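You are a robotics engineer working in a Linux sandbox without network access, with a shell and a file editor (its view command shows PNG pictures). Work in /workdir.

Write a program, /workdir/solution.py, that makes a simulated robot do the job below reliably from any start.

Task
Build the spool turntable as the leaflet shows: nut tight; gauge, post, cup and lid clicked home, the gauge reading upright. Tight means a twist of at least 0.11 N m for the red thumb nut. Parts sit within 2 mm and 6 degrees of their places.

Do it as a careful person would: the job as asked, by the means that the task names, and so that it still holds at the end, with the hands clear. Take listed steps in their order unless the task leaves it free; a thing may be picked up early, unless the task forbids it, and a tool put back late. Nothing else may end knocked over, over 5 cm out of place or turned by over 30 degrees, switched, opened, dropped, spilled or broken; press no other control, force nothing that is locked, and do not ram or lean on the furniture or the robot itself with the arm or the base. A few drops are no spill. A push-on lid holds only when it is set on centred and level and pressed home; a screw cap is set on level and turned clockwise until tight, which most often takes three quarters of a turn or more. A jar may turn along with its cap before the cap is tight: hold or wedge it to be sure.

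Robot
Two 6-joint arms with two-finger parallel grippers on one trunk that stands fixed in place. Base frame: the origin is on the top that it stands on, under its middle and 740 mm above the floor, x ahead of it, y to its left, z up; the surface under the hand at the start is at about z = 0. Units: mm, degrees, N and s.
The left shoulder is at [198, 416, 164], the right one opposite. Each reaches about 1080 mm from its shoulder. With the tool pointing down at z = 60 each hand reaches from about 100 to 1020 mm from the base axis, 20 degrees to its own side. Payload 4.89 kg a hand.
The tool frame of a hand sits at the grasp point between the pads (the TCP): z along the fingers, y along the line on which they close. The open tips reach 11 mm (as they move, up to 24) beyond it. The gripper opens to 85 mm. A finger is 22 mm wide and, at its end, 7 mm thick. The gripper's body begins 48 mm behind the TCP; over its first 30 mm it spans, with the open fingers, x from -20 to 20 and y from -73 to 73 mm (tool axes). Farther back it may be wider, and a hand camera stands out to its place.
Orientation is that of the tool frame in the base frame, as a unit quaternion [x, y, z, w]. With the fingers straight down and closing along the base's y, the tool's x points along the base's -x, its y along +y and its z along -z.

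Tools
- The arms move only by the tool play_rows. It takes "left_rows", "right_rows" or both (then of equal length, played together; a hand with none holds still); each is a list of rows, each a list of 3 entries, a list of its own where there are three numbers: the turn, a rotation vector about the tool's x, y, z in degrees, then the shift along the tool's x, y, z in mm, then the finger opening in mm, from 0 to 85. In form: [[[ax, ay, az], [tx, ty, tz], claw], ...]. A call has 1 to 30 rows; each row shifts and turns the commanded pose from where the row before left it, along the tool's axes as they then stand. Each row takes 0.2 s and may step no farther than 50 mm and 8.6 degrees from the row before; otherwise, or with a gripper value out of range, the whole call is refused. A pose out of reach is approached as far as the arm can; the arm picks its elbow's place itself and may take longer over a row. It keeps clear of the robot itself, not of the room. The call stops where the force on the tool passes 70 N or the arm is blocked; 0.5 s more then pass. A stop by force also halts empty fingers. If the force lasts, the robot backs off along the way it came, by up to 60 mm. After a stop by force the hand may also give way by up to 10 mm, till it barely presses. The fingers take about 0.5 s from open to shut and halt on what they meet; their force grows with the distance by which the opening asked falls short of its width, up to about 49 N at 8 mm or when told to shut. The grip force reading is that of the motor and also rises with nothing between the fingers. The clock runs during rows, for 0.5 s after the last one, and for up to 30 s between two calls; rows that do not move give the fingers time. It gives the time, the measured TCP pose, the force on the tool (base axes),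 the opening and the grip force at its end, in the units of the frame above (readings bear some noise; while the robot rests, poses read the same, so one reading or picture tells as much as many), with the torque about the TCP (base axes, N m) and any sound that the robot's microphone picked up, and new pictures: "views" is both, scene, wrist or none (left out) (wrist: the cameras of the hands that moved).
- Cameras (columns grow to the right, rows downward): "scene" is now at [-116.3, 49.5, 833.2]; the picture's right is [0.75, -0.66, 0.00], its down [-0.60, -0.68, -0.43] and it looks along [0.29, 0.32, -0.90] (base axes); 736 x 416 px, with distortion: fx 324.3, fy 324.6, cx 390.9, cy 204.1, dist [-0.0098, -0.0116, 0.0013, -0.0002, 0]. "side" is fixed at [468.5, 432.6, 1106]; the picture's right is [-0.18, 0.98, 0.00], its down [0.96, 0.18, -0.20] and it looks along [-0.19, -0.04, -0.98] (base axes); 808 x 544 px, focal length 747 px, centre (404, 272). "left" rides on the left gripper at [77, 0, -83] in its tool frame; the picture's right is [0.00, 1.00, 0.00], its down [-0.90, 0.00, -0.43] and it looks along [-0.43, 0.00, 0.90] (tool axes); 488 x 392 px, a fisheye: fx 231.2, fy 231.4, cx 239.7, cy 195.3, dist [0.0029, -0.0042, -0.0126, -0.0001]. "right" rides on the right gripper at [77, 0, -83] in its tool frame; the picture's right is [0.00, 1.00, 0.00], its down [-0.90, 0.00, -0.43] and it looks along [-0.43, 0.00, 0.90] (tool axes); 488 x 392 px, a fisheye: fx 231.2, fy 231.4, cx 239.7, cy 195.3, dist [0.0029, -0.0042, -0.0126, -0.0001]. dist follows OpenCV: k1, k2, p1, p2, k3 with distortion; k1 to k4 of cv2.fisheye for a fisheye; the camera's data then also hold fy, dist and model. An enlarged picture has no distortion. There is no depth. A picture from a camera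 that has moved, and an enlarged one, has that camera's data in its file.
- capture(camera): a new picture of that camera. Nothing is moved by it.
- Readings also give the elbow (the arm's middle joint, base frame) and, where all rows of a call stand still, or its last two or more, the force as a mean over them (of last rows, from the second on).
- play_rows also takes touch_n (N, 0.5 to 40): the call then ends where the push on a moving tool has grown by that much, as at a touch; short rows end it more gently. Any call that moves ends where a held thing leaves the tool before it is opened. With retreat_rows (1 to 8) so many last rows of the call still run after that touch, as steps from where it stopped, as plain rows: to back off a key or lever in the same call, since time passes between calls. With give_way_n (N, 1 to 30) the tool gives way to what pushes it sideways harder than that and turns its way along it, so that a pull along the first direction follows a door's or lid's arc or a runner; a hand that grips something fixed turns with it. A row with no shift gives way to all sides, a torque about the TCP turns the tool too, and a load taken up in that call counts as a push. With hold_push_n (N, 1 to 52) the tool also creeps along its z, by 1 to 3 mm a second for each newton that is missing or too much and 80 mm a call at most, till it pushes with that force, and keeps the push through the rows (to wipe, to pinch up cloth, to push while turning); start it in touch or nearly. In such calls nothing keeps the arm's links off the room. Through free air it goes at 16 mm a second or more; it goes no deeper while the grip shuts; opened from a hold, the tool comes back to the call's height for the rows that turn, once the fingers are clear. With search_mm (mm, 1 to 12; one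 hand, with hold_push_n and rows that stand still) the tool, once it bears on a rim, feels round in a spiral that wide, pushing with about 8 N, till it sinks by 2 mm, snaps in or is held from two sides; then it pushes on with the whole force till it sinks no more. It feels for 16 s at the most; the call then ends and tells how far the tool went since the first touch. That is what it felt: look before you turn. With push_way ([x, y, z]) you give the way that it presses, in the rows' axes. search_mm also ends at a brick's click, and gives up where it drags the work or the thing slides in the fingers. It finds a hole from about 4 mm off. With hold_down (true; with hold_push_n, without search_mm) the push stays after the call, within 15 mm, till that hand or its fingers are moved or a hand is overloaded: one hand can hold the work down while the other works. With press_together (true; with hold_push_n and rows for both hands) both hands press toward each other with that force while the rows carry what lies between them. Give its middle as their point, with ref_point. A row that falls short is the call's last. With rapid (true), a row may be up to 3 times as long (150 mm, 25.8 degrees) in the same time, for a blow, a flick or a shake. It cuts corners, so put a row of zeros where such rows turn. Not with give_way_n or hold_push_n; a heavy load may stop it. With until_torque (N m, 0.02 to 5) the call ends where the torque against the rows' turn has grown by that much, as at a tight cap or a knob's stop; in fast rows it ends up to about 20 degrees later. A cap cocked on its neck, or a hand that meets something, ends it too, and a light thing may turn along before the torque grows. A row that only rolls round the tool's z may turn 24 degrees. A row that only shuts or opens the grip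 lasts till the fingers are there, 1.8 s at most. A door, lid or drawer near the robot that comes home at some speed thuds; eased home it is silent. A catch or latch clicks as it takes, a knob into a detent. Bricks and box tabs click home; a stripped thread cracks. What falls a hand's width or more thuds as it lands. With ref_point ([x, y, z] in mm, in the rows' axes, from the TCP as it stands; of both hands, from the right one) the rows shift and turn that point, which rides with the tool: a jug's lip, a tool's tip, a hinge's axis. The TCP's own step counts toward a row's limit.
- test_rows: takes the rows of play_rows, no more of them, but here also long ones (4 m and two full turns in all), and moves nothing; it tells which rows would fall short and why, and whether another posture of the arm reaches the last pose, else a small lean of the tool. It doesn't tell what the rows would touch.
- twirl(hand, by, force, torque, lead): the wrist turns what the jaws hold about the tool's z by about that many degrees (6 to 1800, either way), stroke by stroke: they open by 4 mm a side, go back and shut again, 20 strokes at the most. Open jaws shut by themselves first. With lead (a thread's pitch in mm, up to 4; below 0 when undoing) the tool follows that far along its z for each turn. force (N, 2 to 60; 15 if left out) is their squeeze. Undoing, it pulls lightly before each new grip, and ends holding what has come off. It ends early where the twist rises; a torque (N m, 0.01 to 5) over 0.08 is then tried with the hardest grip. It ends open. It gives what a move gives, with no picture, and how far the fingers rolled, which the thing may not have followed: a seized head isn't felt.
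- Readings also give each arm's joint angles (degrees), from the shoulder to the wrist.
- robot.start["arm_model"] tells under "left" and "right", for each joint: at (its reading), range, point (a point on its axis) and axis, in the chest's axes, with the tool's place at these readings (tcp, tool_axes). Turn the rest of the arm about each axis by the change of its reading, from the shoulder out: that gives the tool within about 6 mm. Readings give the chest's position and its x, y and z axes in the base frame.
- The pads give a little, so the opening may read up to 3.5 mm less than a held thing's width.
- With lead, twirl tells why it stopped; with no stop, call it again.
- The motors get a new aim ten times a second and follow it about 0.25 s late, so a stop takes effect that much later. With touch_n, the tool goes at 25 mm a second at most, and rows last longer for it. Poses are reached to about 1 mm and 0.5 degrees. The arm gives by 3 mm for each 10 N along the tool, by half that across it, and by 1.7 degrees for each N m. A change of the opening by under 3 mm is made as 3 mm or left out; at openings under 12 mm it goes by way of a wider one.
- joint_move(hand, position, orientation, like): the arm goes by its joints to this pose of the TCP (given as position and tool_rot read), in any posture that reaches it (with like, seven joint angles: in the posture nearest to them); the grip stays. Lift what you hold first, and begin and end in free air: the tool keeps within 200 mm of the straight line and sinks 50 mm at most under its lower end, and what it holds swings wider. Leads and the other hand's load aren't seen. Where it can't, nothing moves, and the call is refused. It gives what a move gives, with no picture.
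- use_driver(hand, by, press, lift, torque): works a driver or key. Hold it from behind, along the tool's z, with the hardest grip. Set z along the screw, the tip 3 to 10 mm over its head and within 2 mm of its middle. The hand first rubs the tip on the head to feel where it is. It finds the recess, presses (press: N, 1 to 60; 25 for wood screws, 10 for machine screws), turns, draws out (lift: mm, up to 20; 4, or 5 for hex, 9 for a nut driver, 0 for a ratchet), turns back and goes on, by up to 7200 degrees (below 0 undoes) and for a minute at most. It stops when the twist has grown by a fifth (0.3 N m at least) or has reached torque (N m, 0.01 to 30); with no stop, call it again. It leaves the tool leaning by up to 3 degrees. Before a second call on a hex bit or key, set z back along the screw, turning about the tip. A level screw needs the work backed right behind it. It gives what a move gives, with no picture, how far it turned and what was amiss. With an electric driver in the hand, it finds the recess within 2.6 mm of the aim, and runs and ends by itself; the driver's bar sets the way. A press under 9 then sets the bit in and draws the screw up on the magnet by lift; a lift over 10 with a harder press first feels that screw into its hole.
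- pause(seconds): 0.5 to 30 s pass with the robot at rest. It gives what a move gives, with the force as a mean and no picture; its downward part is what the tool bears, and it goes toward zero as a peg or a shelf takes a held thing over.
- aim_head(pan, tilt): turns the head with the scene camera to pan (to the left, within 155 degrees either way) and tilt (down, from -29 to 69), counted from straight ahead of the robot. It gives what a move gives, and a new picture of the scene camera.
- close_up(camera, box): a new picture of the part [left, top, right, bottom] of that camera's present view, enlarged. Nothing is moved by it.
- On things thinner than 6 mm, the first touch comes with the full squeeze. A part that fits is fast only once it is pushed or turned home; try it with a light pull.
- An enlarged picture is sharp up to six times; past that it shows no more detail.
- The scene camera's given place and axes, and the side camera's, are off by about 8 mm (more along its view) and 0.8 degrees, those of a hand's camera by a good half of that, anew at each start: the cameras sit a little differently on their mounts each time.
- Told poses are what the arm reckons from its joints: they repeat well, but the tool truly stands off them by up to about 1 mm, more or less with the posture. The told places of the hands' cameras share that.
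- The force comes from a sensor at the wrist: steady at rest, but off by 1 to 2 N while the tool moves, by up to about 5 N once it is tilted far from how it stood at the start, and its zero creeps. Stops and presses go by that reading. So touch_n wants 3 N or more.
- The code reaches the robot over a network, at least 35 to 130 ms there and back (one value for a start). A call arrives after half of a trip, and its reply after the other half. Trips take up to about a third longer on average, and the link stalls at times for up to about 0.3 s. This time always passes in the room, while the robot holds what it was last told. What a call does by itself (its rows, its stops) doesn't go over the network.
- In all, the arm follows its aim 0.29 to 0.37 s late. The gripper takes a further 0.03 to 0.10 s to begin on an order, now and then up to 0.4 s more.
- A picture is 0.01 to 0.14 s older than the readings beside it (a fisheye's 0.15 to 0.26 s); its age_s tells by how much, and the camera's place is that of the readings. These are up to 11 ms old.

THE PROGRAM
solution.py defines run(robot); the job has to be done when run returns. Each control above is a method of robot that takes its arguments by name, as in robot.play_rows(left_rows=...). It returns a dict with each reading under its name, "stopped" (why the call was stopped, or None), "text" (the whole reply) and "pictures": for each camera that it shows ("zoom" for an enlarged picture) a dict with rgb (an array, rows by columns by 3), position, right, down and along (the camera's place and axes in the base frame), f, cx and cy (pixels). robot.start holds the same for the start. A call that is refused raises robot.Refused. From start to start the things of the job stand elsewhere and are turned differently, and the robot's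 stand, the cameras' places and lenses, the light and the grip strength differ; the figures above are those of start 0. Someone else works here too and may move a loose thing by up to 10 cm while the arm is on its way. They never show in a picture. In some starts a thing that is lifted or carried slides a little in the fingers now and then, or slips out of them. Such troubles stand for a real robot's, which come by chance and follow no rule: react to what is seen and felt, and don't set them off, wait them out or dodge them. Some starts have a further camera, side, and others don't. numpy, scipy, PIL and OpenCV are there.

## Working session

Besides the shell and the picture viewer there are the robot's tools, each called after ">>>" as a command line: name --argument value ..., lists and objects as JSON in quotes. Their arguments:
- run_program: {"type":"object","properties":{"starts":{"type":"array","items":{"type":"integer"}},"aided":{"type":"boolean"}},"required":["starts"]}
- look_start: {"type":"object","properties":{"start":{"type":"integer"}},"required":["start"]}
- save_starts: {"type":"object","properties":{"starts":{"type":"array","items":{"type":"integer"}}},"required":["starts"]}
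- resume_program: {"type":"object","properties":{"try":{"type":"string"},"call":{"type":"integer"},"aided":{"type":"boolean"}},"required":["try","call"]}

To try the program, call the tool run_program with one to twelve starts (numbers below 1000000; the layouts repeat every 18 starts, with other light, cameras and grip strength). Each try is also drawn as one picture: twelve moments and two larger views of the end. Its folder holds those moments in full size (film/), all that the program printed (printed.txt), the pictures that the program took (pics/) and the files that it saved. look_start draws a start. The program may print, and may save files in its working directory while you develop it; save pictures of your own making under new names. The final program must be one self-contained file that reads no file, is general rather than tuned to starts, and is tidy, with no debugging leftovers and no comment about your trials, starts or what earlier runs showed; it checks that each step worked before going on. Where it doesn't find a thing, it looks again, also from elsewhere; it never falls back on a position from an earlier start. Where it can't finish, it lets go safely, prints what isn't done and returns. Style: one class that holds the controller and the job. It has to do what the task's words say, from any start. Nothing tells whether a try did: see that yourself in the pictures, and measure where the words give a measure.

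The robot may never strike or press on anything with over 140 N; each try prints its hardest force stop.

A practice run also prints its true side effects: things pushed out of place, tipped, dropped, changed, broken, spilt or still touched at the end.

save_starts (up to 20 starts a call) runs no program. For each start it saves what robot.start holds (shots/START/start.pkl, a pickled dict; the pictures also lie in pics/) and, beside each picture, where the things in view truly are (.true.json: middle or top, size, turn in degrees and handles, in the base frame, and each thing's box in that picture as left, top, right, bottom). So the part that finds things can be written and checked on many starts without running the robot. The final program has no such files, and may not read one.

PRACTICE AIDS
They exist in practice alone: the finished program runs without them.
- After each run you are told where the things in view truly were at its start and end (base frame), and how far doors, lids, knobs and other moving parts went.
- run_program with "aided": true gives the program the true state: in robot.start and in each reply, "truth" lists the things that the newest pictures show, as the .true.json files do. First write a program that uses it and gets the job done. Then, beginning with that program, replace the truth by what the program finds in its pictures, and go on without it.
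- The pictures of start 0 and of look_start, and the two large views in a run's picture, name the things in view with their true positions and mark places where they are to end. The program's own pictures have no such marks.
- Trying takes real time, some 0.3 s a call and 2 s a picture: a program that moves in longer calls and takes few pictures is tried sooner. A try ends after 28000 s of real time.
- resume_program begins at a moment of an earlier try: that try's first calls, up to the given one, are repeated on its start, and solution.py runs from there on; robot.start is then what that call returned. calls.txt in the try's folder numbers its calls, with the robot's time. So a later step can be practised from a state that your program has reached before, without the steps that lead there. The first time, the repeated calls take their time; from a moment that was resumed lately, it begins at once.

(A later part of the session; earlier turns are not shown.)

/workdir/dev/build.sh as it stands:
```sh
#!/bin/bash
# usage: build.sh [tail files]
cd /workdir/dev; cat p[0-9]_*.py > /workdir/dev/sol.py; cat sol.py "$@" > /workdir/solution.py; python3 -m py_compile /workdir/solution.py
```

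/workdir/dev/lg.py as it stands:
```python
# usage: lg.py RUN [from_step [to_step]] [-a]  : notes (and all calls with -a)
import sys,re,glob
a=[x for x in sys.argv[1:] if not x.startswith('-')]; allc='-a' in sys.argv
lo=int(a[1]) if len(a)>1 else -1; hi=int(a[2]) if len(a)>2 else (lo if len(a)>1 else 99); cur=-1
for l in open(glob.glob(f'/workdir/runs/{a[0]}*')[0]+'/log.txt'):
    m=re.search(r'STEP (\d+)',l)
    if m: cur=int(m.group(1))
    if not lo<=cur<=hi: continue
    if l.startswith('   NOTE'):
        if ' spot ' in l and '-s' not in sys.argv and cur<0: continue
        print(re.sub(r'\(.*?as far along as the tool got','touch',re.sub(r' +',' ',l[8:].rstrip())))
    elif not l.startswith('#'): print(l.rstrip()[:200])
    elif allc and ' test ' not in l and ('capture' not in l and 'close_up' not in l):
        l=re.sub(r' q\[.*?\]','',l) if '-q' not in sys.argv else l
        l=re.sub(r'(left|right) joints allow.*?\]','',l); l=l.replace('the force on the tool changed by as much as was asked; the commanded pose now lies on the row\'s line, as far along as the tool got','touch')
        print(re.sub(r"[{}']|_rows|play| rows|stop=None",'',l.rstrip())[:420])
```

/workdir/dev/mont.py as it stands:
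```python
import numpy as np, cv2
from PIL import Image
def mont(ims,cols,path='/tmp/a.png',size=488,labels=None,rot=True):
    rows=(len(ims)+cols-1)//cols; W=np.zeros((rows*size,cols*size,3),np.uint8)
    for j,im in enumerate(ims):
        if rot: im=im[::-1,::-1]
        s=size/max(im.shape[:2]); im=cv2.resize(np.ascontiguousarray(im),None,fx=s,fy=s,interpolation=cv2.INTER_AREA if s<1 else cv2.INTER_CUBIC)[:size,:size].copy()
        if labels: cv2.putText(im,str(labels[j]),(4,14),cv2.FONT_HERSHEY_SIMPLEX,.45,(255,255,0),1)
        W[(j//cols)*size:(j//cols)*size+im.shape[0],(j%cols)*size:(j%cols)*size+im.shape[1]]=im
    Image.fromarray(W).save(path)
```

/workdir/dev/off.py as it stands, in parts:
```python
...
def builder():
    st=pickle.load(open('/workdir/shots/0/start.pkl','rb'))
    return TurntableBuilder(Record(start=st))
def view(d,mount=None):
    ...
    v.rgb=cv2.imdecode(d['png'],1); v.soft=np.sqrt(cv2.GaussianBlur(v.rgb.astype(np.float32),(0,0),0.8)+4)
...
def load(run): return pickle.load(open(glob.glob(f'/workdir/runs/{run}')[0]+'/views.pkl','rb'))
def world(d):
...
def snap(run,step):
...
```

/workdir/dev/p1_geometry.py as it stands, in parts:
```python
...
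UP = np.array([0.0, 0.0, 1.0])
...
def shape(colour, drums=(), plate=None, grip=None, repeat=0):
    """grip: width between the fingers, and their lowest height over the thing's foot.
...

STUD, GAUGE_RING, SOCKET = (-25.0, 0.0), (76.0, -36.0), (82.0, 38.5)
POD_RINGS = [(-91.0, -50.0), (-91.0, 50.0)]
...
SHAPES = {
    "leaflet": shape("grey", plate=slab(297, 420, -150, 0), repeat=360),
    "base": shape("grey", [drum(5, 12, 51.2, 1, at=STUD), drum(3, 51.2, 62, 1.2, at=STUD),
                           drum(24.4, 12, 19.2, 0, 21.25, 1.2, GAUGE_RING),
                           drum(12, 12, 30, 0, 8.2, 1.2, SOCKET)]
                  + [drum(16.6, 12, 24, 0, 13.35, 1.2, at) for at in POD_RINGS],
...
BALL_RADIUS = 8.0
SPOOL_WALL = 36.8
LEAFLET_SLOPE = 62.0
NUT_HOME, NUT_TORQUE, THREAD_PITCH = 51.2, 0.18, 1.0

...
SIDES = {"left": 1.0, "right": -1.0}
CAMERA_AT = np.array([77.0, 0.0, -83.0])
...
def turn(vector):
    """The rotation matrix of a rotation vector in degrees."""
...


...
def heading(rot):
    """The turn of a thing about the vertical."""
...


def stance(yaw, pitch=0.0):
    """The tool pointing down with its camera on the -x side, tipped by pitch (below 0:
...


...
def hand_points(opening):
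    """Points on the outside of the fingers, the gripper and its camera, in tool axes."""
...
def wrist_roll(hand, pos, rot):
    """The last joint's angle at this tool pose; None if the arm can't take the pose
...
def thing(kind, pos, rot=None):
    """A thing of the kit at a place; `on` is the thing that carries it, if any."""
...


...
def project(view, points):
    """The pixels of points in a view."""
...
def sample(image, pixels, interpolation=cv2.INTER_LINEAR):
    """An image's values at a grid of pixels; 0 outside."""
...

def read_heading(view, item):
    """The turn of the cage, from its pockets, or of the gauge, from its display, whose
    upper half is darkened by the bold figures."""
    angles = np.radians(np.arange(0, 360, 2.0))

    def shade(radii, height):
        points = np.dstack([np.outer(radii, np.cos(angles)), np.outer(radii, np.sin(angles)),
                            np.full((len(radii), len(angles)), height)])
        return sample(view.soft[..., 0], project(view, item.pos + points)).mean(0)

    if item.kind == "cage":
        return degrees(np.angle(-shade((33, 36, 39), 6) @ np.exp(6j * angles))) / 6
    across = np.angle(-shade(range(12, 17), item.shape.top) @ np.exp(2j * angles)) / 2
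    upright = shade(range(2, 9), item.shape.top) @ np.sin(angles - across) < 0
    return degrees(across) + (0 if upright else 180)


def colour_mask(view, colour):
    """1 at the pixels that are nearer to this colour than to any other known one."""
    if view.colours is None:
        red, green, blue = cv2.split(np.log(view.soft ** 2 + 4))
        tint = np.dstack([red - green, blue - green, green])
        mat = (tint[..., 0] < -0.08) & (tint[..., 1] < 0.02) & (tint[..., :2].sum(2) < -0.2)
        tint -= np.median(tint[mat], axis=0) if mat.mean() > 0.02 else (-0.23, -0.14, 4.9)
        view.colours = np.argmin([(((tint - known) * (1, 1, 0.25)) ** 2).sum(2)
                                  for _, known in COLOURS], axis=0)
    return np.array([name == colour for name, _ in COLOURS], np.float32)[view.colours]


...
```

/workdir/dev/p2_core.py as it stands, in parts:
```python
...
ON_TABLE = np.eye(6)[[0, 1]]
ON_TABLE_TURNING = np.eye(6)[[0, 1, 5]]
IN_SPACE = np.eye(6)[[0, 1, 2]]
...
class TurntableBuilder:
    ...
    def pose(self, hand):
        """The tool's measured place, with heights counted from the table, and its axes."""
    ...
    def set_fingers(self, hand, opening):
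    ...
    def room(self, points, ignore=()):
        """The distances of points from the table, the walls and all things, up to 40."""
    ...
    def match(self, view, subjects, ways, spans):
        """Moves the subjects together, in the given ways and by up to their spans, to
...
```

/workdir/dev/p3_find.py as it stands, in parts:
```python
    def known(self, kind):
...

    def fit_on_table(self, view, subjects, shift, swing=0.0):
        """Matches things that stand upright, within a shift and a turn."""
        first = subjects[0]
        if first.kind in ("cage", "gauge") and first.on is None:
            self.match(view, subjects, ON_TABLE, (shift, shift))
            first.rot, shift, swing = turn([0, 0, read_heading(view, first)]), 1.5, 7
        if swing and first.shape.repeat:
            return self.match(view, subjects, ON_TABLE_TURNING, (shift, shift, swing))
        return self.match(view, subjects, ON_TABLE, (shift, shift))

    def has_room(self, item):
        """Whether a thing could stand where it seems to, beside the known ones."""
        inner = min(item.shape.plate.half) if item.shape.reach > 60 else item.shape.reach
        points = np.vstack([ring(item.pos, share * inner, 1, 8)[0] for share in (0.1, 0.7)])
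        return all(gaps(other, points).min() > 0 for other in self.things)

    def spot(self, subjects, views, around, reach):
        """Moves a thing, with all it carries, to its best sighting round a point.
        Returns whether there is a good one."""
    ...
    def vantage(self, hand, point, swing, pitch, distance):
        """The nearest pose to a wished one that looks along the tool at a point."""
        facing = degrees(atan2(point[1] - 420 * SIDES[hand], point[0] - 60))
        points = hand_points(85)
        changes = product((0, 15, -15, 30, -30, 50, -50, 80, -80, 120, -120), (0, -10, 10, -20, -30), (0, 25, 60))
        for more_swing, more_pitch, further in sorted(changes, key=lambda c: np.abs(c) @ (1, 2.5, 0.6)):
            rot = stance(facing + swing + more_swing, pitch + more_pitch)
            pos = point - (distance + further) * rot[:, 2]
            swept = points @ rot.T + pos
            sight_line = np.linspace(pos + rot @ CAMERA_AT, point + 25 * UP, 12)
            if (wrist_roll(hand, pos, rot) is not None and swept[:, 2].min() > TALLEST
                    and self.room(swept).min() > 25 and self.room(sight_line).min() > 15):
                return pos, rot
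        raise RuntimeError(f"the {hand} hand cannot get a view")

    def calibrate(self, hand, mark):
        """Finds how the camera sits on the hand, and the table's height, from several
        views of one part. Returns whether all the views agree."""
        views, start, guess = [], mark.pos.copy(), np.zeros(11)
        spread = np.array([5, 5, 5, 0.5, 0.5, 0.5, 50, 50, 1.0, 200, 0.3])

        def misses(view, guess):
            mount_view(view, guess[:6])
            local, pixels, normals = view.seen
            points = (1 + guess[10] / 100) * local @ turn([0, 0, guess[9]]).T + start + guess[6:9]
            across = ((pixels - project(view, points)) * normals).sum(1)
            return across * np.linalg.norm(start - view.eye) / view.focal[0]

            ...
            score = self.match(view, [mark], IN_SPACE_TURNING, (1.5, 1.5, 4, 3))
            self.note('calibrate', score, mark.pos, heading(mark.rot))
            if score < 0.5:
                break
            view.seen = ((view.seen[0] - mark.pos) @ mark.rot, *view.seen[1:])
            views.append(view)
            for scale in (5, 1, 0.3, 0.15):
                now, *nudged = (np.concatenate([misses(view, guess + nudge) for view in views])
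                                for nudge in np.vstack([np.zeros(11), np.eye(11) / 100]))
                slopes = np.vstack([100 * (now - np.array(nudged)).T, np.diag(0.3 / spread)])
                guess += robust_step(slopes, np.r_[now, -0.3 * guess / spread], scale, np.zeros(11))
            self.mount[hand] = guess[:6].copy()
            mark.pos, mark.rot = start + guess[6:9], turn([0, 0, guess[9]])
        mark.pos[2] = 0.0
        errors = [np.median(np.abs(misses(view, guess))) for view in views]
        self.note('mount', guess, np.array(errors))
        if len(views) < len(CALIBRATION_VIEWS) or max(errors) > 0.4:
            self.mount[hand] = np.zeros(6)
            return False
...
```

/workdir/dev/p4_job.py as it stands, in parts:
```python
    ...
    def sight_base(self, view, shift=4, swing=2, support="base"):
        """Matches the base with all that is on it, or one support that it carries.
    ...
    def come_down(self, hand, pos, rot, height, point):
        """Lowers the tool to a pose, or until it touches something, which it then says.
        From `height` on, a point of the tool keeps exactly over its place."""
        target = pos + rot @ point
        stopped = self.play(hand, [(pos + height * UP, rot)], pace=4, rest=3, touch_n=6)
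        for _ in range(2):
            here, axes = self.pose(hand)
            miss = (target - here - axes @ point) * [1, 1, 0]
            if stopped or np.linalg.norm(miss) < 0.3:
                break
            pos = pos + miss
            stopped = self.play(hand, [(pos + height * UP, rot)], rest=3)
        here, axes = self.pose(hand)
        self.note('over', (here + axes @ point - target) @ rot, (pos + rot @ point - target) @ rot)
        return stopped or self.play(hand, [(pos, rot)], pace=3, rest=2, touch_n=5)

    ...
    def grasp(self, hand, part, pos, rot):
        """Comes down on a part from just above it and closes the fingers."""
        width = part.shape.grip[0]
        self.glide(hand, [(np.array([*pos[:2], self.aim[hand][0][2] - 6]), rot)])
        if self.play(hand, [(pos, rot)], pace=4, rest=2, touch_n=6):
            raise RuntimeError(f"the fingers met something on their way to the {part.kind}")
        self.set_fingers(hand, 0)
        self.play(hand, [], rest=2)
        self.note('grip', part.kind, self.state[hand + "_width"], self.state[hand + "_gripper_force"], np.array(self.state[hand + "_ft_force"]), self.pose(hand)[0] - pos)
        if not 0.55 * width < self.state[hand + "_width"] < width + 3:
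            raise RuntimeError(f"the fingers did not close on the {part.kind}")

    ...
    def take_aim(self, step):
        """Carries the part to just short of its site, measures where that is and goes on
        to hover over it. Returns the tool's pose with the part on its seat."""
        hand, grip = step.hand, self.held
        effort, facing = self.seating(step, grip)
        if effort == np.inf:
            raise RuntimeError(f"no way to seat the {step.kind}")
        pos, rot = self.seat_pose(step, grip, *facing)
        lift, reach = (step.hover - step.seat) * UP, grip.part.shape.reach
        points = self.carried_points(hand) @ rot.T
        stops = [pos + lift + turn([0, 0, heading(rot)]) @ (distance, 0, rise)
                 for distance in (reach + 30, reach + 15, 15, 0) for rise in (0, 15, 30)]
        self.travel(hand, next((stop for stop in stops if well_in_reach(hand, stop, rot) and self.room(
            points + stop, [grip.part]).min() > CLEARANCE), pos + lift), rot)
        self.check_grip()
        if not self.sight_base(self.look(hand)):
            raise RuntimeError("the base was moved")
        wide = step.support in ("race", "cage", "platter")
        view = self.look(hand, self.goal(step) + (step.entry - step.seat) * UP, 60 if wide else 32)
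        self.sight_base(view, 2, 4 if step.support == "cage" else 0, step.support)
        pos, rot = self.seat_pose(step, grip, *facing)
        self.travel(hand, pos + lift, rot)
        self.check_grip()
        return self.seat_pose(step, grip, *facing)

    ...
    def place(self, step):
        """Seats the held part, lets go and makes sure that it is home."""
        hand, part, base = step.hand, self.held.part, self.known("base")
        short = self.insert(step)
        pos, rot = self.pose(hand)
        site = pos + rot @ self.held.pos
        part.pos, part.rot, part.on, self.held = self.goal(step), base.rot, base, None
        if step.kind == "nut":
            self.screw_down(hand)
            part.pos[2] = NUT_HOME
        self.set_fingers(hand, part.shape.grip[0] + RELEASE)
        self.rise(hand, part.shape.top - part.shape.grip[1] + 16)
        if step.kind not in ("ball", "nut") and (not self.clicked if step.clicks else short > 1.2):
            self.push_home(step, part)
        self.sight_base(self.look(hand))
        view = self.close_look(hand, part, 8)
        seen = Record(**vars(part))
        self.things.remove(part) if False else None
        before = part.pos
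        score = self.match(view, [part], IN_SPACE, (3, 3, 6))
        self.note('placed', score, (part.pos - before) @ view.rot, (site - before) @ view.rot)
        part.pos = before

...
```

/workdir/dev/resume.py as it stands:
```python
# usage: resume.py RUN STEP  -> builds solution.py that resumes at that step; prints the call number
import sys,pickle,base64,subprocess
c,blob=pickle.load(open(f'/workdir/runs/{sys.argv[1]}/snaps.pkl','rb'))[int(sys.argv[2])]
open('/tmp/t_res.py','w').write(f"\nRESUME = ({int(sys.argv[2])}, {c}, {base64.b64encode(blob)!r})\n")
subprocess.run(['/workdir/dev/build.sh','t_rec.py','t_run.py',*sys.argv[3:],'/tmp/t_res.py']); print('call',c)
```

View /tmp/a.png

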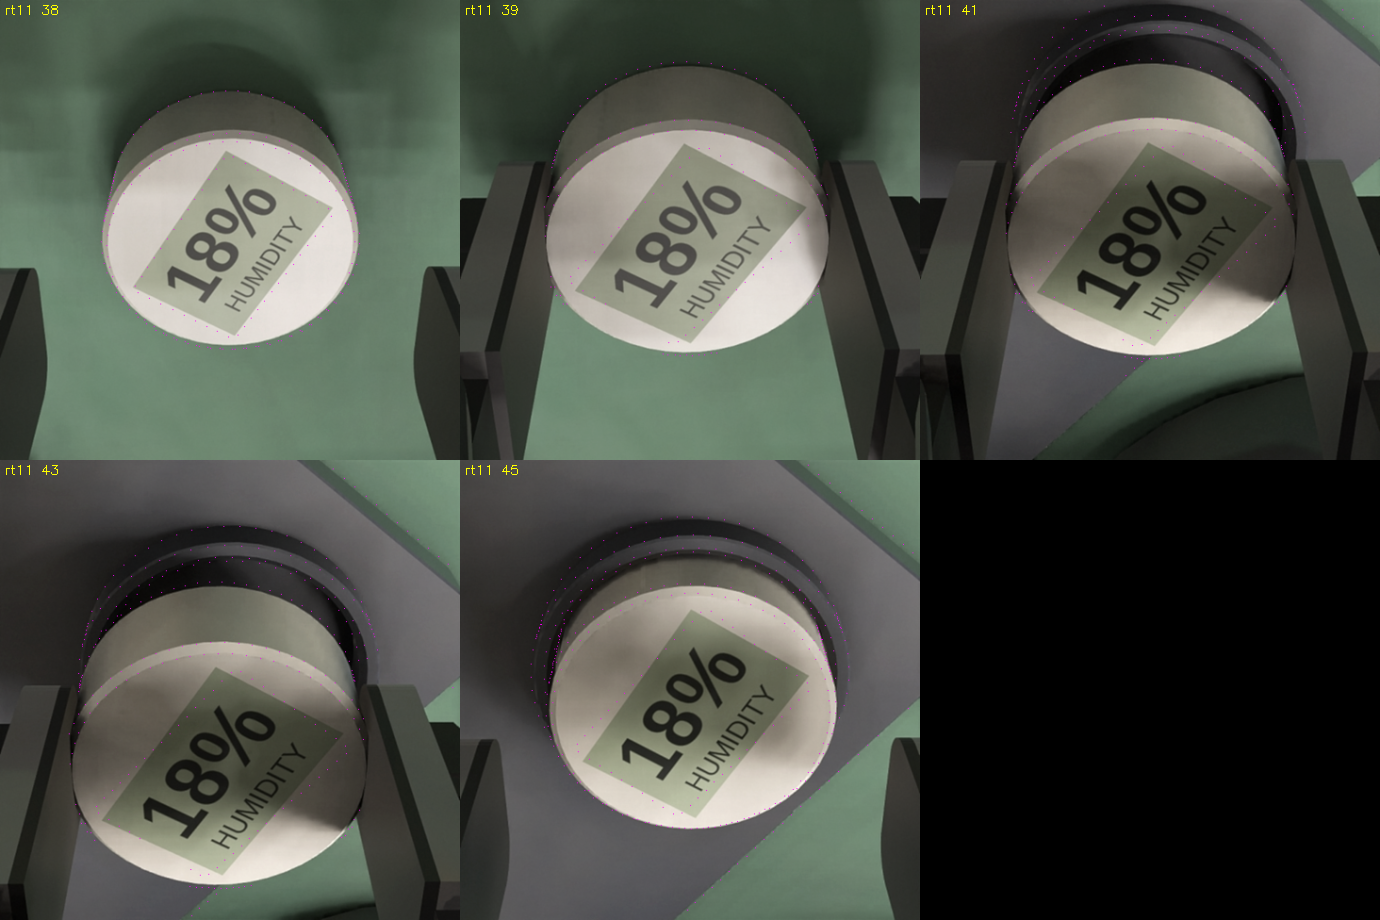

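```bash
cd /workdir/dev; python3 - <<'EOF'
import re
def sub(f,*pairs):
    s=open(f).read()
    for a,b in pairs:
        assert s.count(a)==1,(f,a,s.count(a))
        s=s.replace(a,b)
    open(f,'w').write(s)
s=open('p1_geometry.py').read()
i=s.index('def read_heading'); j=s.index('def colour_mask')
s=s[:i]+'''def figures_on_top(view, gauge):
    """How far the ink on the gauge's display lies toward its upper edge, where the bold
    figures are: below 0 if the gauge is in truth turned by half a turn."""
    x, y = np.meshgrid(np.arange(-14, 14.1, 0.25), np.arange(-9, 9.1, 0.25))
    face = np.dstack([x, y, 0 * x + gauge.shape.top]) @ gauge.rot.T + gauge.pos
    shade = np.log(sample(view.soft[..., 1], project(view, face)) + 1)
    ink = cv2.morphologyEx(shade, cv2.MORPH_BLACKHAT, np.ones((13, 13)))
    return float((ink * y).sum() / (ink.sum() + 1e-9))


'''+s[j:]
open('p1_geometry.py','w').write(s)
s=open('p3_find.py').read()
i=s.index('    def fit_on_table'); j=s.index('    def has_room')
s=s[:i]+'''    def fit_on_table(self, view, subjects, shift, swing=0.0):
        """Matches things that stand upright, within a shift and a turn. A loose cage or
        gauge may be turned any way."""
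        first = subjects[0]
        if first.kind in ("cage", "gauge") and first.on is None:
            self.match(view, subjects, ON_TABLE, (shift, shift))
            trials = [thing(first.kind, first.pos, turn([0, 0, yaw]) @ first.rot)
                      for yaw in range(0, min(180, first.shape.repeat), 20)]
            first.rot = max(trials, key=lambda each: self.match(
                view, [each], ON_TABLE_TURNING, (1.5, 1.5, 12))).rot
            if first.kind == "gauge" and figures_on_top(view, first) < 0:
                first.rot = turn([0, 0, 180]) @ first.rot
            shift, swing = 1.5, 2
        if swing and first.shape.repeat:
            return self.match(view, subjects, ON_TABLE_TURNING, (shift, shift, swing))
        return self.match(view, subjects, ON_TABLE, (shift, shift))

'''+s[j:]
open('p3_find.py','w').write(s)
EOF
./build.sh; python3 - <<'EOF'
from off import *
b=snap('021_start11',12); print([(t.kind,t.pos) for t in b.things if t.kind in('leaflet','base')], b.walls)
base=b.known('base'); point=base.pos+40*UP; hand='right'
facing = degrees(atan2(point[1] - 420 * SIDES[hand], point[0] - 60))
for sw in (0,30,-30,80,-80):
  for p in (-15,-5,-35):
    rot=stance(facing+sw,p); pos=point-110*rot[:,2]; S=hand_points(85)@rot.T+pos
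    print(sw,p,wrist_roll(hand,pos,rot),'%.0f %.0f %.0f'%(S[:,2].min(),b.room(S).min(),b.room(np.linspace(pos + rot @ CAMERA_AT, point + 25 * UP, 12)).min()))
for run in ('021_start11','021_start9','020_start4','018_start3','021_start7'):
    D=load(run); out=[]
    for i,d in enumerate(D):
        if d['at'] is None: continue
        b.things=world(d); g=b.known('gauge')
        if g is None or np.linalg.norm(g.pos+8*UP-d['at'])>12: continue
        v=view(d); b.things.remove(g); g.on=None; t0=time.time(); sc=b.fit_on_table(v,[g],6); out.append('%d: %.2f %.1f %.2f (%.1fs)'%(i,sc,heading(g.rot),figures_on_top(v,g),time.time()-t0))
    print(run,out)
EOF
```

```text
[('leaflet', array([458.52, 702.56, 131.12])), ('base', array([246.54, 397.73,   0.  ]))] [ 610. 1020.]
0 -15 None 133 40 15
0 -5 8.832975003994447 137 40 15
0 -35 None 115 40 15
30 -15 None 133 32 15
30 -5 37.78580907102392 137 39 15
30 -35 None 115 29 15
-30 -15 None 133 40 15
-30 -5 -20.00685532427398 137 40 15
-30 -35 None 115 40 15
80 -15 None 133 33 15
80 -5 87.06768738576214 137 40 15
80 -35 None 115 -22 15
-80 -15 -64.26603630393012 133 40 15
-80 -5 -68.74748026678846 137 38 15
-80 -35 None 115 40 15
021_start11 ['3: 0.56 -35.1 1.64 (0.3s)', '4: 0.87 -31.2 0.92 (0.4s)', '5: 0.89 -31.3 0.95 (0.3s)', '6: 0.87 -31.0 1.03 (0.3s)', '7: 0.84 -31.1 1.04 (0.3s)', '8: 0.84 -31.6 1.03 (0.3s)', '38: 0.75 -31.7 1.07 (0.5s)', '39: 0.66 -32.4 0.97 (0.4s)', '40: 0.63 -32.5 0.95 (0.4s)', '41: 0.41 -92.1 1.21 (0.4s)', '45: 0.71 -86.6 1.03 (0.5s)']
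021_start9 ['3: 0.70 -45.3 0.88 (0.3s)', '4: 0.42 -48.8 0.42 (0.3s)', '5: 0.79 -45.2 0.88 (0.2s)', '6: 0.77 -45.0 0.90 (0.2s)', '7: 0.72 -44.7 0.85 (0.2s)', '8: 0.72 -44.8 0.88 (0.2s)']
020_start4 ['3: 0.54 -75.3 1.27 (0.2s)', '4: 0.76 -75.2 0.82 (0.2s)', '5: 0.85 -75.3 0.90 (0.2s)', '6: 0.82 -75.2 1.03 (0.2s)', '7: 0.69 -74.6 0.93 (0.2s)', '8: 0.78 -75.3 0.94 (0.2s)']
018_start3 ['3: 0.37 -88.7 -0.00 (0.2s)', '4: 0.62 -81.4 0.74 (0.3s)', '5: 0.87 -81.5 0.97 (0.2s)', '6: 0.84 -81.3 0.96 (0.2s)', '7: 0.81 -81.1 1.00 (0.2s)', '8: 0.83 -81.1 0.97 (0.2s)']
021_start7 ['3: 0.85 -78.2 0.83 (0.2s)', '4: 0.82 -78.1 0.83 (0.3s)', '5: 0.80 -78.3 0.76 (0.2s)', '6: 0.82 -78.1 0.88 (0.2s)']
```

```bash
cd /workdir/dev; sed -i 's/sight_line = np.linspace(pos + rot @ CAMERA_AT, point + 25 \* UP, 12)/sight_line = np.linspace(pos + rot @ CAMERA_AT, np.array([*point[:2], TALLEST + 35]), 12)/' p3_find.py; python3 resume.py 021_start11 12
```

```text
call 426
```

>>> resume_program --try "021_start11" --call 426

```text
start 11: the program ran to its end; ended at 1099 s after 128 calls; force stops 0; side effects: turn felt is still touched; picture: runs/024_start11/film.png
truly, at the start (base frame, mm): turntable base middle [251.0, 424.0, 31.0], turned -96.0 degrees; race disc middle [88.0, 546.0, 7.0], turned -103.0 degrees; ball cage middle [170.0, 781.0, 7.0], turned -44.0 degrees; spool platter middle [90.0, 280.0, 10.0], turned -85.0 degrees; sample spool middle [376.0, 106.0, 22.0], turned -82.0 degrees; steel ball middle [284.0, 699.0, 13.0], turned -89.0 degrees; steel ball middle [285.0, 653.0, 13.0], turned -89.0 degrees; steel ball middle [285.0, 607.0, 13.0], turned -89.0 degrees; steel ball middle [330.0, 699.0, 13.0], turned -89.0 degrees; steel ball middle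 [331.0, 653.0, 13.0], turned -89.0 degrees; steel ball middle [331.0, 607.0, 13.0], turned -89.0 degrees; felt plug middle [274.0, 207.0, 9.0], turned -117.0 degrees; desiccant pod middle [197.0, 664.0, 20.0], turned -101.0 degrees; desiccant pod middle [279.0, 785.0, 20.0], turned -105.0 degrees; red thumb nut middle [159.0, 106.0, 7.0], turned -89.0 degrees; wiper post middle [296.0, 272.0, 24.0], turned -107.0 degrees
truly, at the end (base frame, mm): turntable base middle [272.0, 414.0, 31.0], turned -105.0 degrees; race disc middle [279.0, 438.0, 19.0], turned -133.0 degrees; ball cage middle [279.0, 438.0, 22.0], turned -165.0 degrees; spool platter middle [279.0, 438.0, 40.0], turned -107.0 degrees; sample spool middle [376.0, 106.0, 22.0], turned -82.0 degrees; felt plug middle [311.0, 361.0, 89.0], turned -115.0 degrees; desiccant pod middle [248.0, 514.0, 32.0], turned 172.0 degrees; desiccant pod middle [344.0, 489.0, 32.0], turned -135.0 degrees; red thumb nut middle [279.0, 438.0, 58.0], turned -144.0 degrees; wiper post middle [292.0, 326.0, 36.0], turned -107.0 degrees; wiper cup middle [292.0, 326.0, 61.0], turned -86.0 degrees; wiper lid middle [98.0, 132.0, 7.0], turned -103.0 degrees; humidity gauge middle [218.0, 350.0, 21.0], turned -97.0 degrees; leaflet middle [492.0, 501.0, 133.0], turned -88.0 degrees; ball holder middle [307.0, 653.0, 4.0], turned -88.0 degrees
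FAILED RuntimeError('the felt has shifted too far in the fingers')
```

```bash
cd /workdir/dev; python3 lg.py 024_start11 | cut -c1-200; python3 sv.py 024_start11 "[(1060,1100)]" 3 400
```

```text
#426 738s STEP 12 nut
#426 738s shift [32. 16. 0.] right (75, 0) 2.07
#429 742s base 0.63 [ 0.55 -0.44 0.05] [246.84 397.09 0. ] -97.18
#432 745s base 0.59 [-0.35 0.15 -0. ] [246.78 397.47 0. ] -97.14
#436 753s grip platter 50.8 38.5 [0.3 0.3 0.7] [-0.19 0.32 -0.2 ]
#437 756s shifted None [-5.8 -4.5 2. ]
#442 764s base 0.62 [-0.98 2.48 -0.09] [272.94 413.29 0. ] -105.16
#442 764s plan nut (60, 0) 4.8
#447 774s sight nut 0.8 [1.36 0.85 0. ] -0.0
#451 781s grip nut 21.9 39.0 [0.3 0.7 1.2] [-0.19 0.28 0.31]
#452 781s sight nut 0.67 [-0.45 0.2 0. ] -0.0
#452 781s held [ 0.2 0.19 26.91]
#453 781s in hand 0.71 [-1.01 0.04 0.89] [-0. 0. 0.] [-0. -0. 0.] 21.9
#457 792s in hand 0.71 [-1.01 0.04 0.89] [-0.38 0.03 0.31] [ 0. 0.46 -0. ] 21.9
#458 792s base 0.61 [ 1.15 0.41 -0. ] [271.8 413.71 0. ] -105.29
#459 792s support 0.67 [-0.47 0.21 0. ] [272.26 413.92 0. ] -105.29
#462 795s in hand 0.71 [-1.01 0.04 0.89] [-0.4 0.02 0.35] [ 0. 0.45 -0. ] 21.9
#465 800s over [ 0.11 0.46 -8.7 ] [-0.09 0.97 0. ]
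#466 802s lowered stopped in row 5 touch 0.1 [0.2 2.6 0.6]
#466 802s inserted 0.1 False
#468 808s caught True [0. 0. 0.] [ 0.6 0.6 -2.3]
#470 872s twirl 1.7 None
#471 934s twirl 4.1 None
#472 970s twirl 4.3 the twist at the wrist rose to the torque asked for
#475 974s base 0.6 [ 0.52 0.32 -0.01] [271.68 413.75 0. ] -105.33
#476 974s placed 0.81 [ 0.67 0.5 -0.88] [-0.59 0.32 -5.9 ]
#476 974s STEP 13 post
#476 974s plan post (60, 0) 4.04
#479 980s sight post 0.85 [-0.23 0.49 0. ] -0.0
#483 988s grip post 15.6 38.4 [-0.2 0.3 0.8] [-0.06 -0. -0.19]
#484 988s sight post 0.55 [-0.37 0.25 0. ] -0.0
#484 988s held [-0.06 0.19 45.21]
#485 988s in hand 0.59 [-1.23 -0.04 0.54] [-0. 0. 0.] [ 0. -0. -0.] 15.6
#488 993s in hand 0.63 [-1.23 -0.04 0.54] [-0.11 0.01 0.32] [-0. -0.33 -0. ] 15.6
#489 993s base 0.7 [-0.26 -0.78 -0. ] [272.48 413.57 0. ] -105.17
#490 993s support 0.4 [-2.32 -0.95 -0.01] [274.48 415.1 0. ] -105.17
#493 997s in hand 0.61 [-1.23 -0.04 0.54] [ 0.25 -0. -0.17] [-0. -0.11 -0. ] 15.6
#496 1002s over [ 0.14 0.26 -21.4 ] [-0.4 -0.5 -0. ]
#497 1005s lowered stopped in row 9 touch 1.2 [-0.2 0.9 1.3]
#498 1007s pressed 12 {} 0.2 [-1.4 -2.7 13. ] False
#499 1009s pressed 25 {} 0.1 [-1.7 -3.9 24.3] False
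#499 1009s inserted 0.9 False
#506 1024s pressed 36 {} 1.5 [-3.1 -6.2 35.8] True
#506 1024s pushed [ 0.48 0.82 -0.69] True
#509 1027s base 0.67 [ 2.09 1.01 -0.02] [272.55 413.81 0. ] -104.86
#510 1027s placed 0.75 [-2.42 -1.5 0.12] [-2.6 -1.3 -0.87]
#510 1027s STEP 14 cup
#510 1027s plan cup (60, 0) 4.08
#513 1033s sight cup 0.76 [-1.02 0.86 0. ] -0.0
#517 1040s grip cup 29.9 38.8 [-0.2 0.4 3.1] [ 0.26 -1.02 0.51]
#518 1040s sight cup 0.56 [ 0.09 -0.52 0. ] -0.0
#518 1040s held [-0.24 0.2 28.22]
#519 1040s in hand 0.62 [-1.3 -0.03 1.03] [0. 0. 0.] [-0. -0. 0.] 29.9
#523 1050s in hand 0.59 [-1.3 -0.03 1.03] [-0.16 0.01 0.1 ] [0. 0.14 0. ] 29.9
#524 1050s base 0.63 [-0.31 -0.32 -0. ] [272.98 413.92 0. ] -103.71
#525 1050s support 0.82 [-1.22 0.27 0.01] [291.32 326.32 12. ] -103.71
#528 1053s in hand 0.6 [-1.3 -0.03 1.03] [-0.15 -0.02 0.1 ] [0. 0.12 0. ] 29.9
#531 1059s over [ -0.48 0.25 -12.5 ] [-1.11 0.65 0.01]
#532 1060s lowered stopped in row 4 touch 8.1 [-0.6 0.4 1.7]
#533 1062s pressed 8 {} 0.1 [-1.1 -1.1 7.2] False
#534 1066s pressed 8 {'search_mm': 3} 6.8 [0.3 0.2 1.6] False
#535 1068s pressed 12 {} 0.1 [-1.2 -2.6 10.9] False
#536 1071s pressed 25 {} 1.2 [-3.1 -6.9 24.8] True
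#536 1071s inserted -0.09 True
#540 1077s base 0.68 [ 0.85 -0.56 -0.02] [273.07 412.9 0. ] -103.92
#541 1077s placed 0.7 [-0.81 0.06 0.56] [-0.77 0.33 0.1 ]
#541 1077s STEP 15 felt
#541 1077s plan felt (60, 0) 4.03
#544 1082s sight felt 0.76 [-0.19 1.28 0. ] -0.0
#548 1089s grip felt 15.6 39.1 [0. 0.3 1.2] [-0.6 0.07 1.01]
#549 1089s sight felt 0.28 [-2.32 0.99 0. ] -0.0
#549 1089s held [-0.43 -0.5 34.81]
#550 1089s in hand 0.31 [-2.34 2.1 2.83] [-0. 0. 0.] [0. 0. 0.] 15.6
#554 1099s in hand 0.19 [-2.34 2.1 2.83] [-0.46 -0.68 0.56] [-0. -0.24 0. ] 15.6
Traceback (most recent call last):
  File "solution.py", line 1414, in run
    b.build(RESUME[0])
    ~~~~~~~^^^^^^^^^^^
  File "solution.py", line 1353, in build
    self.place(step)
    ~~~~~~~~~~^^^^^^
  File "solution.py", line 1322, in place
    short = self.insert(step)
  File "solution.py", line 1260, in insert
    pos, rot = self.take_aim(step)
               ~~~~~~~~~~~~~^^^^^^
  File "solution.py", line 1246, in take_aim
    self.check_grip()
    ~~~~~~~~~~~~~~~^^
  File "solution.py", line 1131, in check_grip
    raise RuntimeError(f"the {part.kind} has shifted too far in the fingers")
RuntimeError: the felt has shifted too far in the fingers
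['29 t1077', '30 t1082', '31 t1089', '32 t1089', '33 t1099']
```

View /tmp/a.png

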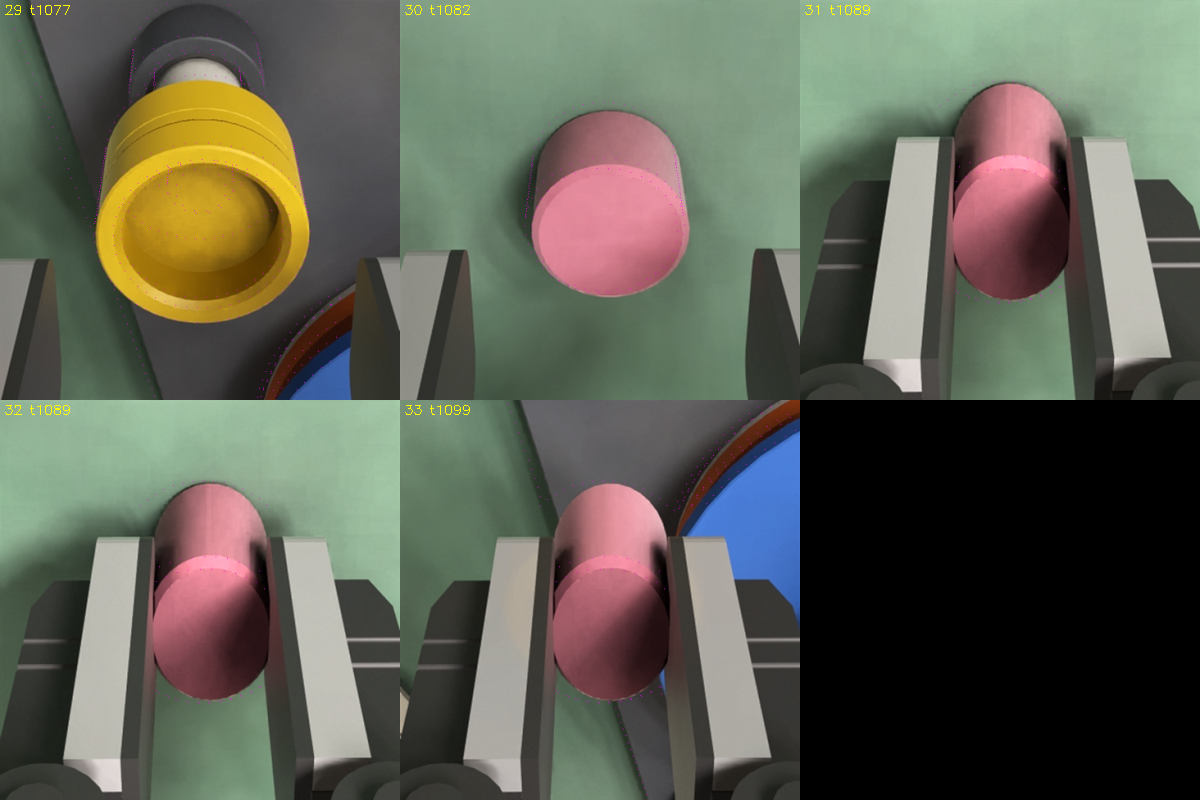

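```bash
cd /workdir/dev; grep -h " mount " ../runs/01[6-9]*/log.txt ../runs/02[01]*/log.txt | sed 's/.*mount//' | sort -u | cut -c1-120; python3 - <<'EOF'
from off import *
# each ring against the plate's edges, in the same enlarged picture
B=SHAPES['base']
for run in ('021_start11','021_start9','020_start4','020_start9','020_start11','024_start11'):
  try: D=load(run)
  except: continue
  for i,d in enumerate(D):
    if d['at'] is None: continue
    b=builder(); b.things=world(d); base=b.known('base')
    if base is None or not any(t.isheld for t in b.things): continue
    loc=(d['at']-base.pos)@base.rot
    for dr in B.drums[2:]:
        if np.linalg.norm(loc[:2]-dr.at)<3 and abs(loc[2]-dr.top)<1 and not any(t.on is base and np.linalg.norm((t.pos-d['at'])[:2])<5 for t in b.things):
            v=view(d); b.things.remove(base)
            r=Record(**vars(base)); r.shape=shape('grey',[dr]); p=Record(**vars(base)); p.shape=shape('grey',plate=B.plate)
            b.things.append(r); s2=b.match(v,[p],ON_TABLE,(4,4)); b.things.remove(r); s1=b.match(v,[r],ON_TABLE,(4,4))
            q=Record(**vars(r)); s3=b.match(v,[q],IN_SPACE,(2,2,4))
            print(run,i,dr.at,'%.2f %.2f'%(s1,s2),dr.at+((r.pos-p.pos)@base.rot)[:2],'dz %.2f %.2f'%(q.pos[2],s3))
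EOF
```

```text
 [  0.28  -1.01   7.58  -0.31   0.26   0.39   3.6    4.09   0.19 -31.63  -0.58] [0.05 0.02 0.05 0.06 0.06 0.05]
 [  0.58  -3.57   6.8   -0.24   1.07  -1.04   3.14   3.94  -0.17 -30.07  -0.01] [0.04 0.04 0.06 0.17 0.07 0.05]
 [  1.9    2.42   0.48  -0.41  -0.09   0.74   2.28   3.73  -0.1  -78.88  -0.02] [0.04 0.03 0.05 0.09]
 [  2.     0.09   1.38  -0.6    0.63  -0.38   2.19   4.3    0.29 -77.64  -0.59] [0.04 0.02 0.07 0.12]
 [  2.38   1.25   0.05  -0.61   0.21   0.8    2.38   4.32   0.55 -78.88   0.03] [0.04 0.02 0.05 0.11]
 [ -0.67   2.2    1.63  -0.15  -0.52   0.54   2.19   2.59   0.62 -17.53   0.14] [0.09 0.07 0.05 0.08 0.19 0.11]
 [ -2.87   0.86  -7.49   0.54   0.     0.09  -1.01  -1.13  -1.02 -75.3   -0.13] [0.06 0.03 0.08 0.12 0.08 0.08]
 [ -4.96   0.6   -1.87   0.02   0.04   0.55   5.93   2.77   0.26 -45.8   -0.02] [0.04 0.04 0.04 0.07]
 [ -4.99  -0.77  -1.22   0.08   0.53  -0.22   5.77   2.39   0.06 -44.98  -0.28] [0.03 0.02 0.04 0.05]
 [ -5.69  -3.88  11.52  -0.19   0.03  -0.27  10.38  -0.76  -0.21 -81.16   0.01] [0.03 0.02 0.04 0.08 0.05 0.04]
 [ -5.72  -1.76  -1.46   0.31   0.86  -0.43   5.85   2.8   -0.32 -44.71  -0.17] [0.04 0.06 0.03 0.07 0.07 0.13]
 [ -6.03  -0.15  -2.21   0.49   0.4   -0.18   5.64   2.43  -0.32 -45.03   0.12] [0.03 0.02 0.03 0.05]
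 [ 0.42 -0.16 -8.52  0.17  0.28 -0.26 -3.24 -0.24  0.35  4.06 -0.02] [0.06 0.05]
 [ 3.62  1.68 -0.14 -0.08 -0.14  0.36 -3.13  0.14  0.14 16.29 -0.26] [0.09 0.09 0.1  0.15 0.06 0.06]
 [ 4.06  0.54 -1.33 -0.04  0.18 -0.02 -3.21  0.33 -0.02 16.75  0.35] [0.05 0.09 0.09 0.13 0.12 0.1 ]
 [-0.68  1.69 -0.66 -0.01  0.18  0.18 -0.95  4.54  0.25 19.09 -0.08] [0.12 0.12 0.15 0.12 0.08 0.2 ]
021_start11 26 [-91. -50.] 0.47 0.43 [-91.49 -50.32] dz -0.33 0.48
021_start11 34 [-91.  50.] 0.39 0.45 [-91.18  50.44] dz -2.18 0.46
021_start11 43 [ 76. -36.] 0.59 0.78 [ 79.03 -36.71] dz -0.63 0.61
021_start11 136 [82.  38.5] 0.69 0.80 [82.34 40.61] dz -1.74 0.67
020_start11 23 [-91. -50.] 0.00 0.53 [-91.12 -52.36] dz 4.94 0.00
020_start11 31 [-91.  50.] 0.48 0.32 [-90.27  50.67] dz 0.88 0.48
020_start11 39 [ 76. -36.] 0.61 0.73 [ 76.57 -35.86] dz -0.88 0.59
024_start11 17 [82.  38.5] 0.63 0.89 [82.28 42.39] dz -1.00 0.66
```

```bash
cd /workdir/dev; python3 lg.py 024_start11 12 14 -a | grep -B6 -A3 " over " | cut -c1-170
```

```text
#459 792s support 0.67 [-0.47 0.21 0. ] [272.26 413.92 0. ] -105.29
#461 795.2  right: 10, claw 0.0 -> [279.3, 437.0, 99.4] F[0.5, -0.2, 0.6] T[0.04, 0.05, 0.0] w21.9 g38.9 
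#462 795s in hand 0.71 [-1.01 0.04 0.89] [-0.4 0.02 0.35] [ 0. 0.45 -0. ] 21.9
#463 797.3  right: 5, claw 0.0, touch_n: 6 -> [279.4, 437.0, 92.4] F[-0.1, 0.4, 0.9] T[-0.06, -0.03, -0.02] w21.9 g39.1 
#464 798.9  right: 4, claw 0.0 -> [278.5, 437.5, 92.3] F[-0.4, 0.4, 0.8] T[-0.05, -0.09, -0.01] w21.9 g39.3 
#465 800.4  right: 4, claw 0.0 -> [278.9, 438.2, 92.3] F[-0.2, 0.0, 0.8] T[0.0, -0.06, -0.01] w21.9 g38.6 
#465 800s over [ 0.11 0.46 -8.7 ] [-0.09 0.97 0. ]
#466 802.1  right: 5, claw 0.0, touch_n: 5 -> [278.5, 438.3, 84.2] F[0.2, 2.6, 0.6] T[-0.22, -0.03, 0.0] w21.9 g39.0 stop=stopped in row 5 (right hand): touch  | stopped 
#466 802s lowered stopped in row 5 touch 0.1 [0.2 2.6 0.6]
#466 802s inserted 0.1 False
--
#490 993s support 0.4 [-2.32 -0.95 -0.01] [274.48 415.1 0. ] -105.17
#492 996.9  right: 9, claw 0.0 -> [290.1, 325.8, 84.4] F[0.0, 0.6, 0.4] T[-0.09, -0.02, -0.01] w15.6 g38.9 
#493 997s in hand 0.61 [-1.23 -0.04 0.54] [ 0.25 -0. -0.17] [-0. -0.11 -0. ] 15.6
#494 999.0  right: 5, claw 0.0, touch_n: 6 -> [290.2, 325.7, 78.3] F[-0.3, 0.1, 0.6] T[-0.02, -0.04, 0.01] w15.6 g38.9 
#495 1000.5  right: 4, claw 0.0 -> [290.2, 325.7, 78.3] F[-0.3, 0.3, 0.6] T[-0.05, -0.04, 0.0] w15.6 g39.1 
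#496 1002.1  right: 4, claw 0.0 -> [290.3, 325.7, 78.3] F[-0.2, 0.2, 0.6] T[-0.04, -0.03, 0.0] w15.6 g39.4 
#496 1002s over [ 0.14 0.26 -21.4 ] [-0.4 -0.5 -0. ]
#497 1004.6  right: 10, claw 0.0, touch_n: 5 -> [291.0, 325.6, 58.6] F[-0.2, 0.9, 1.3] T[-0.1, -0.08, 0.01] w15.6 g39.0 stop=stopped in row 9 (right hand): touch  | stopp
#497 1005s lowered stopped in row 9 touch 1.2 [-0.2 0.9 1.3]
#498 1007.0  right: 8, claw 0.0, hold_push_n: 12, push_way: [-0.0007444153837841514, -0.002729523073875222, 0.9999959977667539] -> [291.4, 326.0, 58.4] F[-1.4, -2.7, 13.0
--
#525 1050s support 0.82 [-1.22 0.27 0.01] [291.32 326.32 12. ] -103.71
#527 1053.4  right: 10, claw 0.0 -> [292.1, 324.7, 96.5] F[-0.2, 0.6, 0.1] T[-0.08, -0.02, -0.01] w29.9 g38.7 
#528 1053s in hand 0.6 [-1.3 -0.03 1.03] [-0.15 -0.02 0.1 ] [0. 0.12 0. ] 29.9
#529 1055.5  right: 5, claw 0.0, touch_n: 6 -> [291.9, 324.7, 90.4] F[0.0, 0.6, 0.9] T[-0.11, 0.0, 0.01] w29.9 g38.9 
#530 1057.0  right: 4, claw 0.0 -> [291.2, 325.3, 90.7] F[-0.1, 0.0, 0.9] T[0.0, -0.03, 0.0] w29.9 g39.2 
#531 1058.6  right: 4, claw 0.0 -> [291.6, 326.1, 90.4] F[-0.4, 0.5, 1.3] T[-0.07, -0.08, 0.0] w29.9 g39.2 
#531 1059s over [ -0.48 0.25 -12.5 ] [-1.11 0.65 0.01]
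#532 1060.1  right: 7, claw 0.0, touch_n: 5 -> [291.8, 326.0, 86.5] F[-0.6, 0.4, 1.7] T[-0.11, -0.07, 0.01] w29.9 g38.7 stop=stopped in row 4 (right hand): touch  | stopp
#532 1060s lowered stopped in row 4 touch 8.1 [-0.6 0.4 1.7]
#533 1062.5  right: 8, claw 0.0, hold_push_n: 8, push_way: [0.006121616106652157, -0.010322725199452655, 0.9999279809869805] -> [291.8, 326.0, 86.4] F[-1.1, -1.1, 7.2] T[
```

```bash
cd /workdir/dev; cat > ed.py <<'EOF'
def sub(f,*pairs):
    s=open('/workdir/dev/'+f).read()
    for a,b in pairs:
        assert s.count(a)==1,(f,a,s.count(a))
        s=s.replace(a,b)
    open('/workdir/dev/'+f,'w').write(s)
def between(f,a,b,new):
    s=open('/workdir/dev/'+f).read(); i=s.index(a); j=s.index(b,i) if b else len(s)
    open('/workdir/dev/'+f,'w').write(s[:i]+new+s[j:])
EOF
python3 - <<'EOF'
from ed import *
sub('p1_geometry.py',('(82.0, 38.5)','(80.0, 41.5)'),('SPOOL_WALL = 36.8\n','SPOOL_WALL = 36.8\nFELT_PINCH = 20.0\n'))
sub('p3_find.py',
('mark.pos.copy(), np.zeros(11)','mark.pos.copy(), np.zeros(10)'),
(', 1.0, 200, 0.3])',', 1.0, 200])'),
('(1 + guess[10] / 100) * local','local'),
('np.vstack([np.zeros(11), np.eye(11) / 100])','np.vstack([np.zeros(10), np.eye(10) / 100])'),
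('scale, np.zeros(11))','scale, np.zeros(10))'))
sub('p4_job.py',
('''        self.set_fingers(hand, 0)
        self.play''','''        self.set_fingers(hand, FELT_PINCH if part.kind == "felt" else 0)
        self.play'''),
('''        for _ in range(2):
            here, axes = self.pose(hand)
            miss = (target - here - axes @ point) * [1, 1, 0]
            if stopped or np.linalg.norm(miss) < 0.3:
                break
            pos = pos + miss
''','''        here, axes = self.pose(hand)
        miss = (target - here - axes @ point) * [1, 1, 0]
        if not stopped and np.linalg.norm(miss) > 0.4:
            pos = pos + miss
'''),
('self.sight_base(view, 2, 4','self.sight_base(view, 3, 4'),
('''        seen = Record(**vars(part))
        self.things.remove(part) if False else None
''',''))
EOF
python3 resume.py 021_start11 12
```

```text
call 426
```

>>> resume_program --try "021_start11" --call 426

```text
start 11: the program ran to its end; ended at 1208 s after 199 calls; force stops 0; side effects: none; picture: runs/025_start11/film.png
truly, at the start (base frame, mm): turntable base middle [251.0, 424.0, 31.0], turned -96.0 degrees; race disc middle [88.0, 546.0, 7.0], turned -103.0 degrees; ball cage middle [170.0, 781.0, 7.0], turned -44.0 degrees; spool platter middle [90.0, 280.0, 10.0], turned -85.0 degrees; sample spool middle [376.0, 106.0, 22.0], turned -82.0 degrees; steel ball middle [284.0, 699.0, 13.0], turned -89.0 degrees; steel ball middle [285.0, 653.0, 13.0], turned -89.0 degrees; steel ball middle [285.0, 607.0, 13.0], turned -89.0 degrees; steel ball middle [330.0, 699.0, 13.0], turned -89.0 degrees; steel ball middle [331.0, 653.0, 13.0], turned -89.0 degrees; steel ball middle [331.0, 607.0, 13.0], turned -89.0 degrees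; felt plug middle [274.0, 207.0, 9.0], turned -117.0 degrees; desiccant pod middle [197.0, 664.0, 20.0], turned -101.0 degrees; desiccant pod middle [279.0, 785.0, 20.0], turned -105.0 degrees; red thumb nut middle [159.0, 106.0, 7.0], turned -89.0 degrees; wiper post middle [296.0, 272.0, 24.0], turned -107.0 degrees
truly, at the end (base frame, mm): turntable base middle [272.0, 413.0, 31.0], turned -105.0 degrees; race disc middle [278.0, 437.0, 19.0], turned -133.0 degrees; ball cage middle [278.0, 437.0, 22.0], turned -165.0 degrees; spool platter middle [278.0, 437.0, 40.0], turned -107.0 degrees; sample spool middle [278.0, 437.0, 58.0], turned -98.0 degrees; felt plug middle [291.0, 325.0, 72.0], turned -120.0 degrees; desiccant pod middle [247.0, 514.0, 32.0], turned 171.0 degrees; desiccant pod middle [343.0, 488.0, 32.0], turned -135.0 degrees; red thumb nut middle [278.0, 437.0, 58.0], turned -142.0 degrees; wiper post middle [291.0, 325.0, 36.0], turned -108.0 degrees; wiper cup middle [291.0, 325.0, 61.0], turned -88.0 degrees; wiper lid middle [291.0, 325.0, 78.0], turned -133.0 degrees; humidity gauge middle [217.0, 349.0, 21.0], turned -97.0 degrees; relay middle [360.0, -235.0, 11.0], turned -90.0 degrees; relay middle [360.0, -180.0, 11.0], turned -90.0 degrees; controller board middle [275.0, -200.0, 17.0], turned -90.0 degrees
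```

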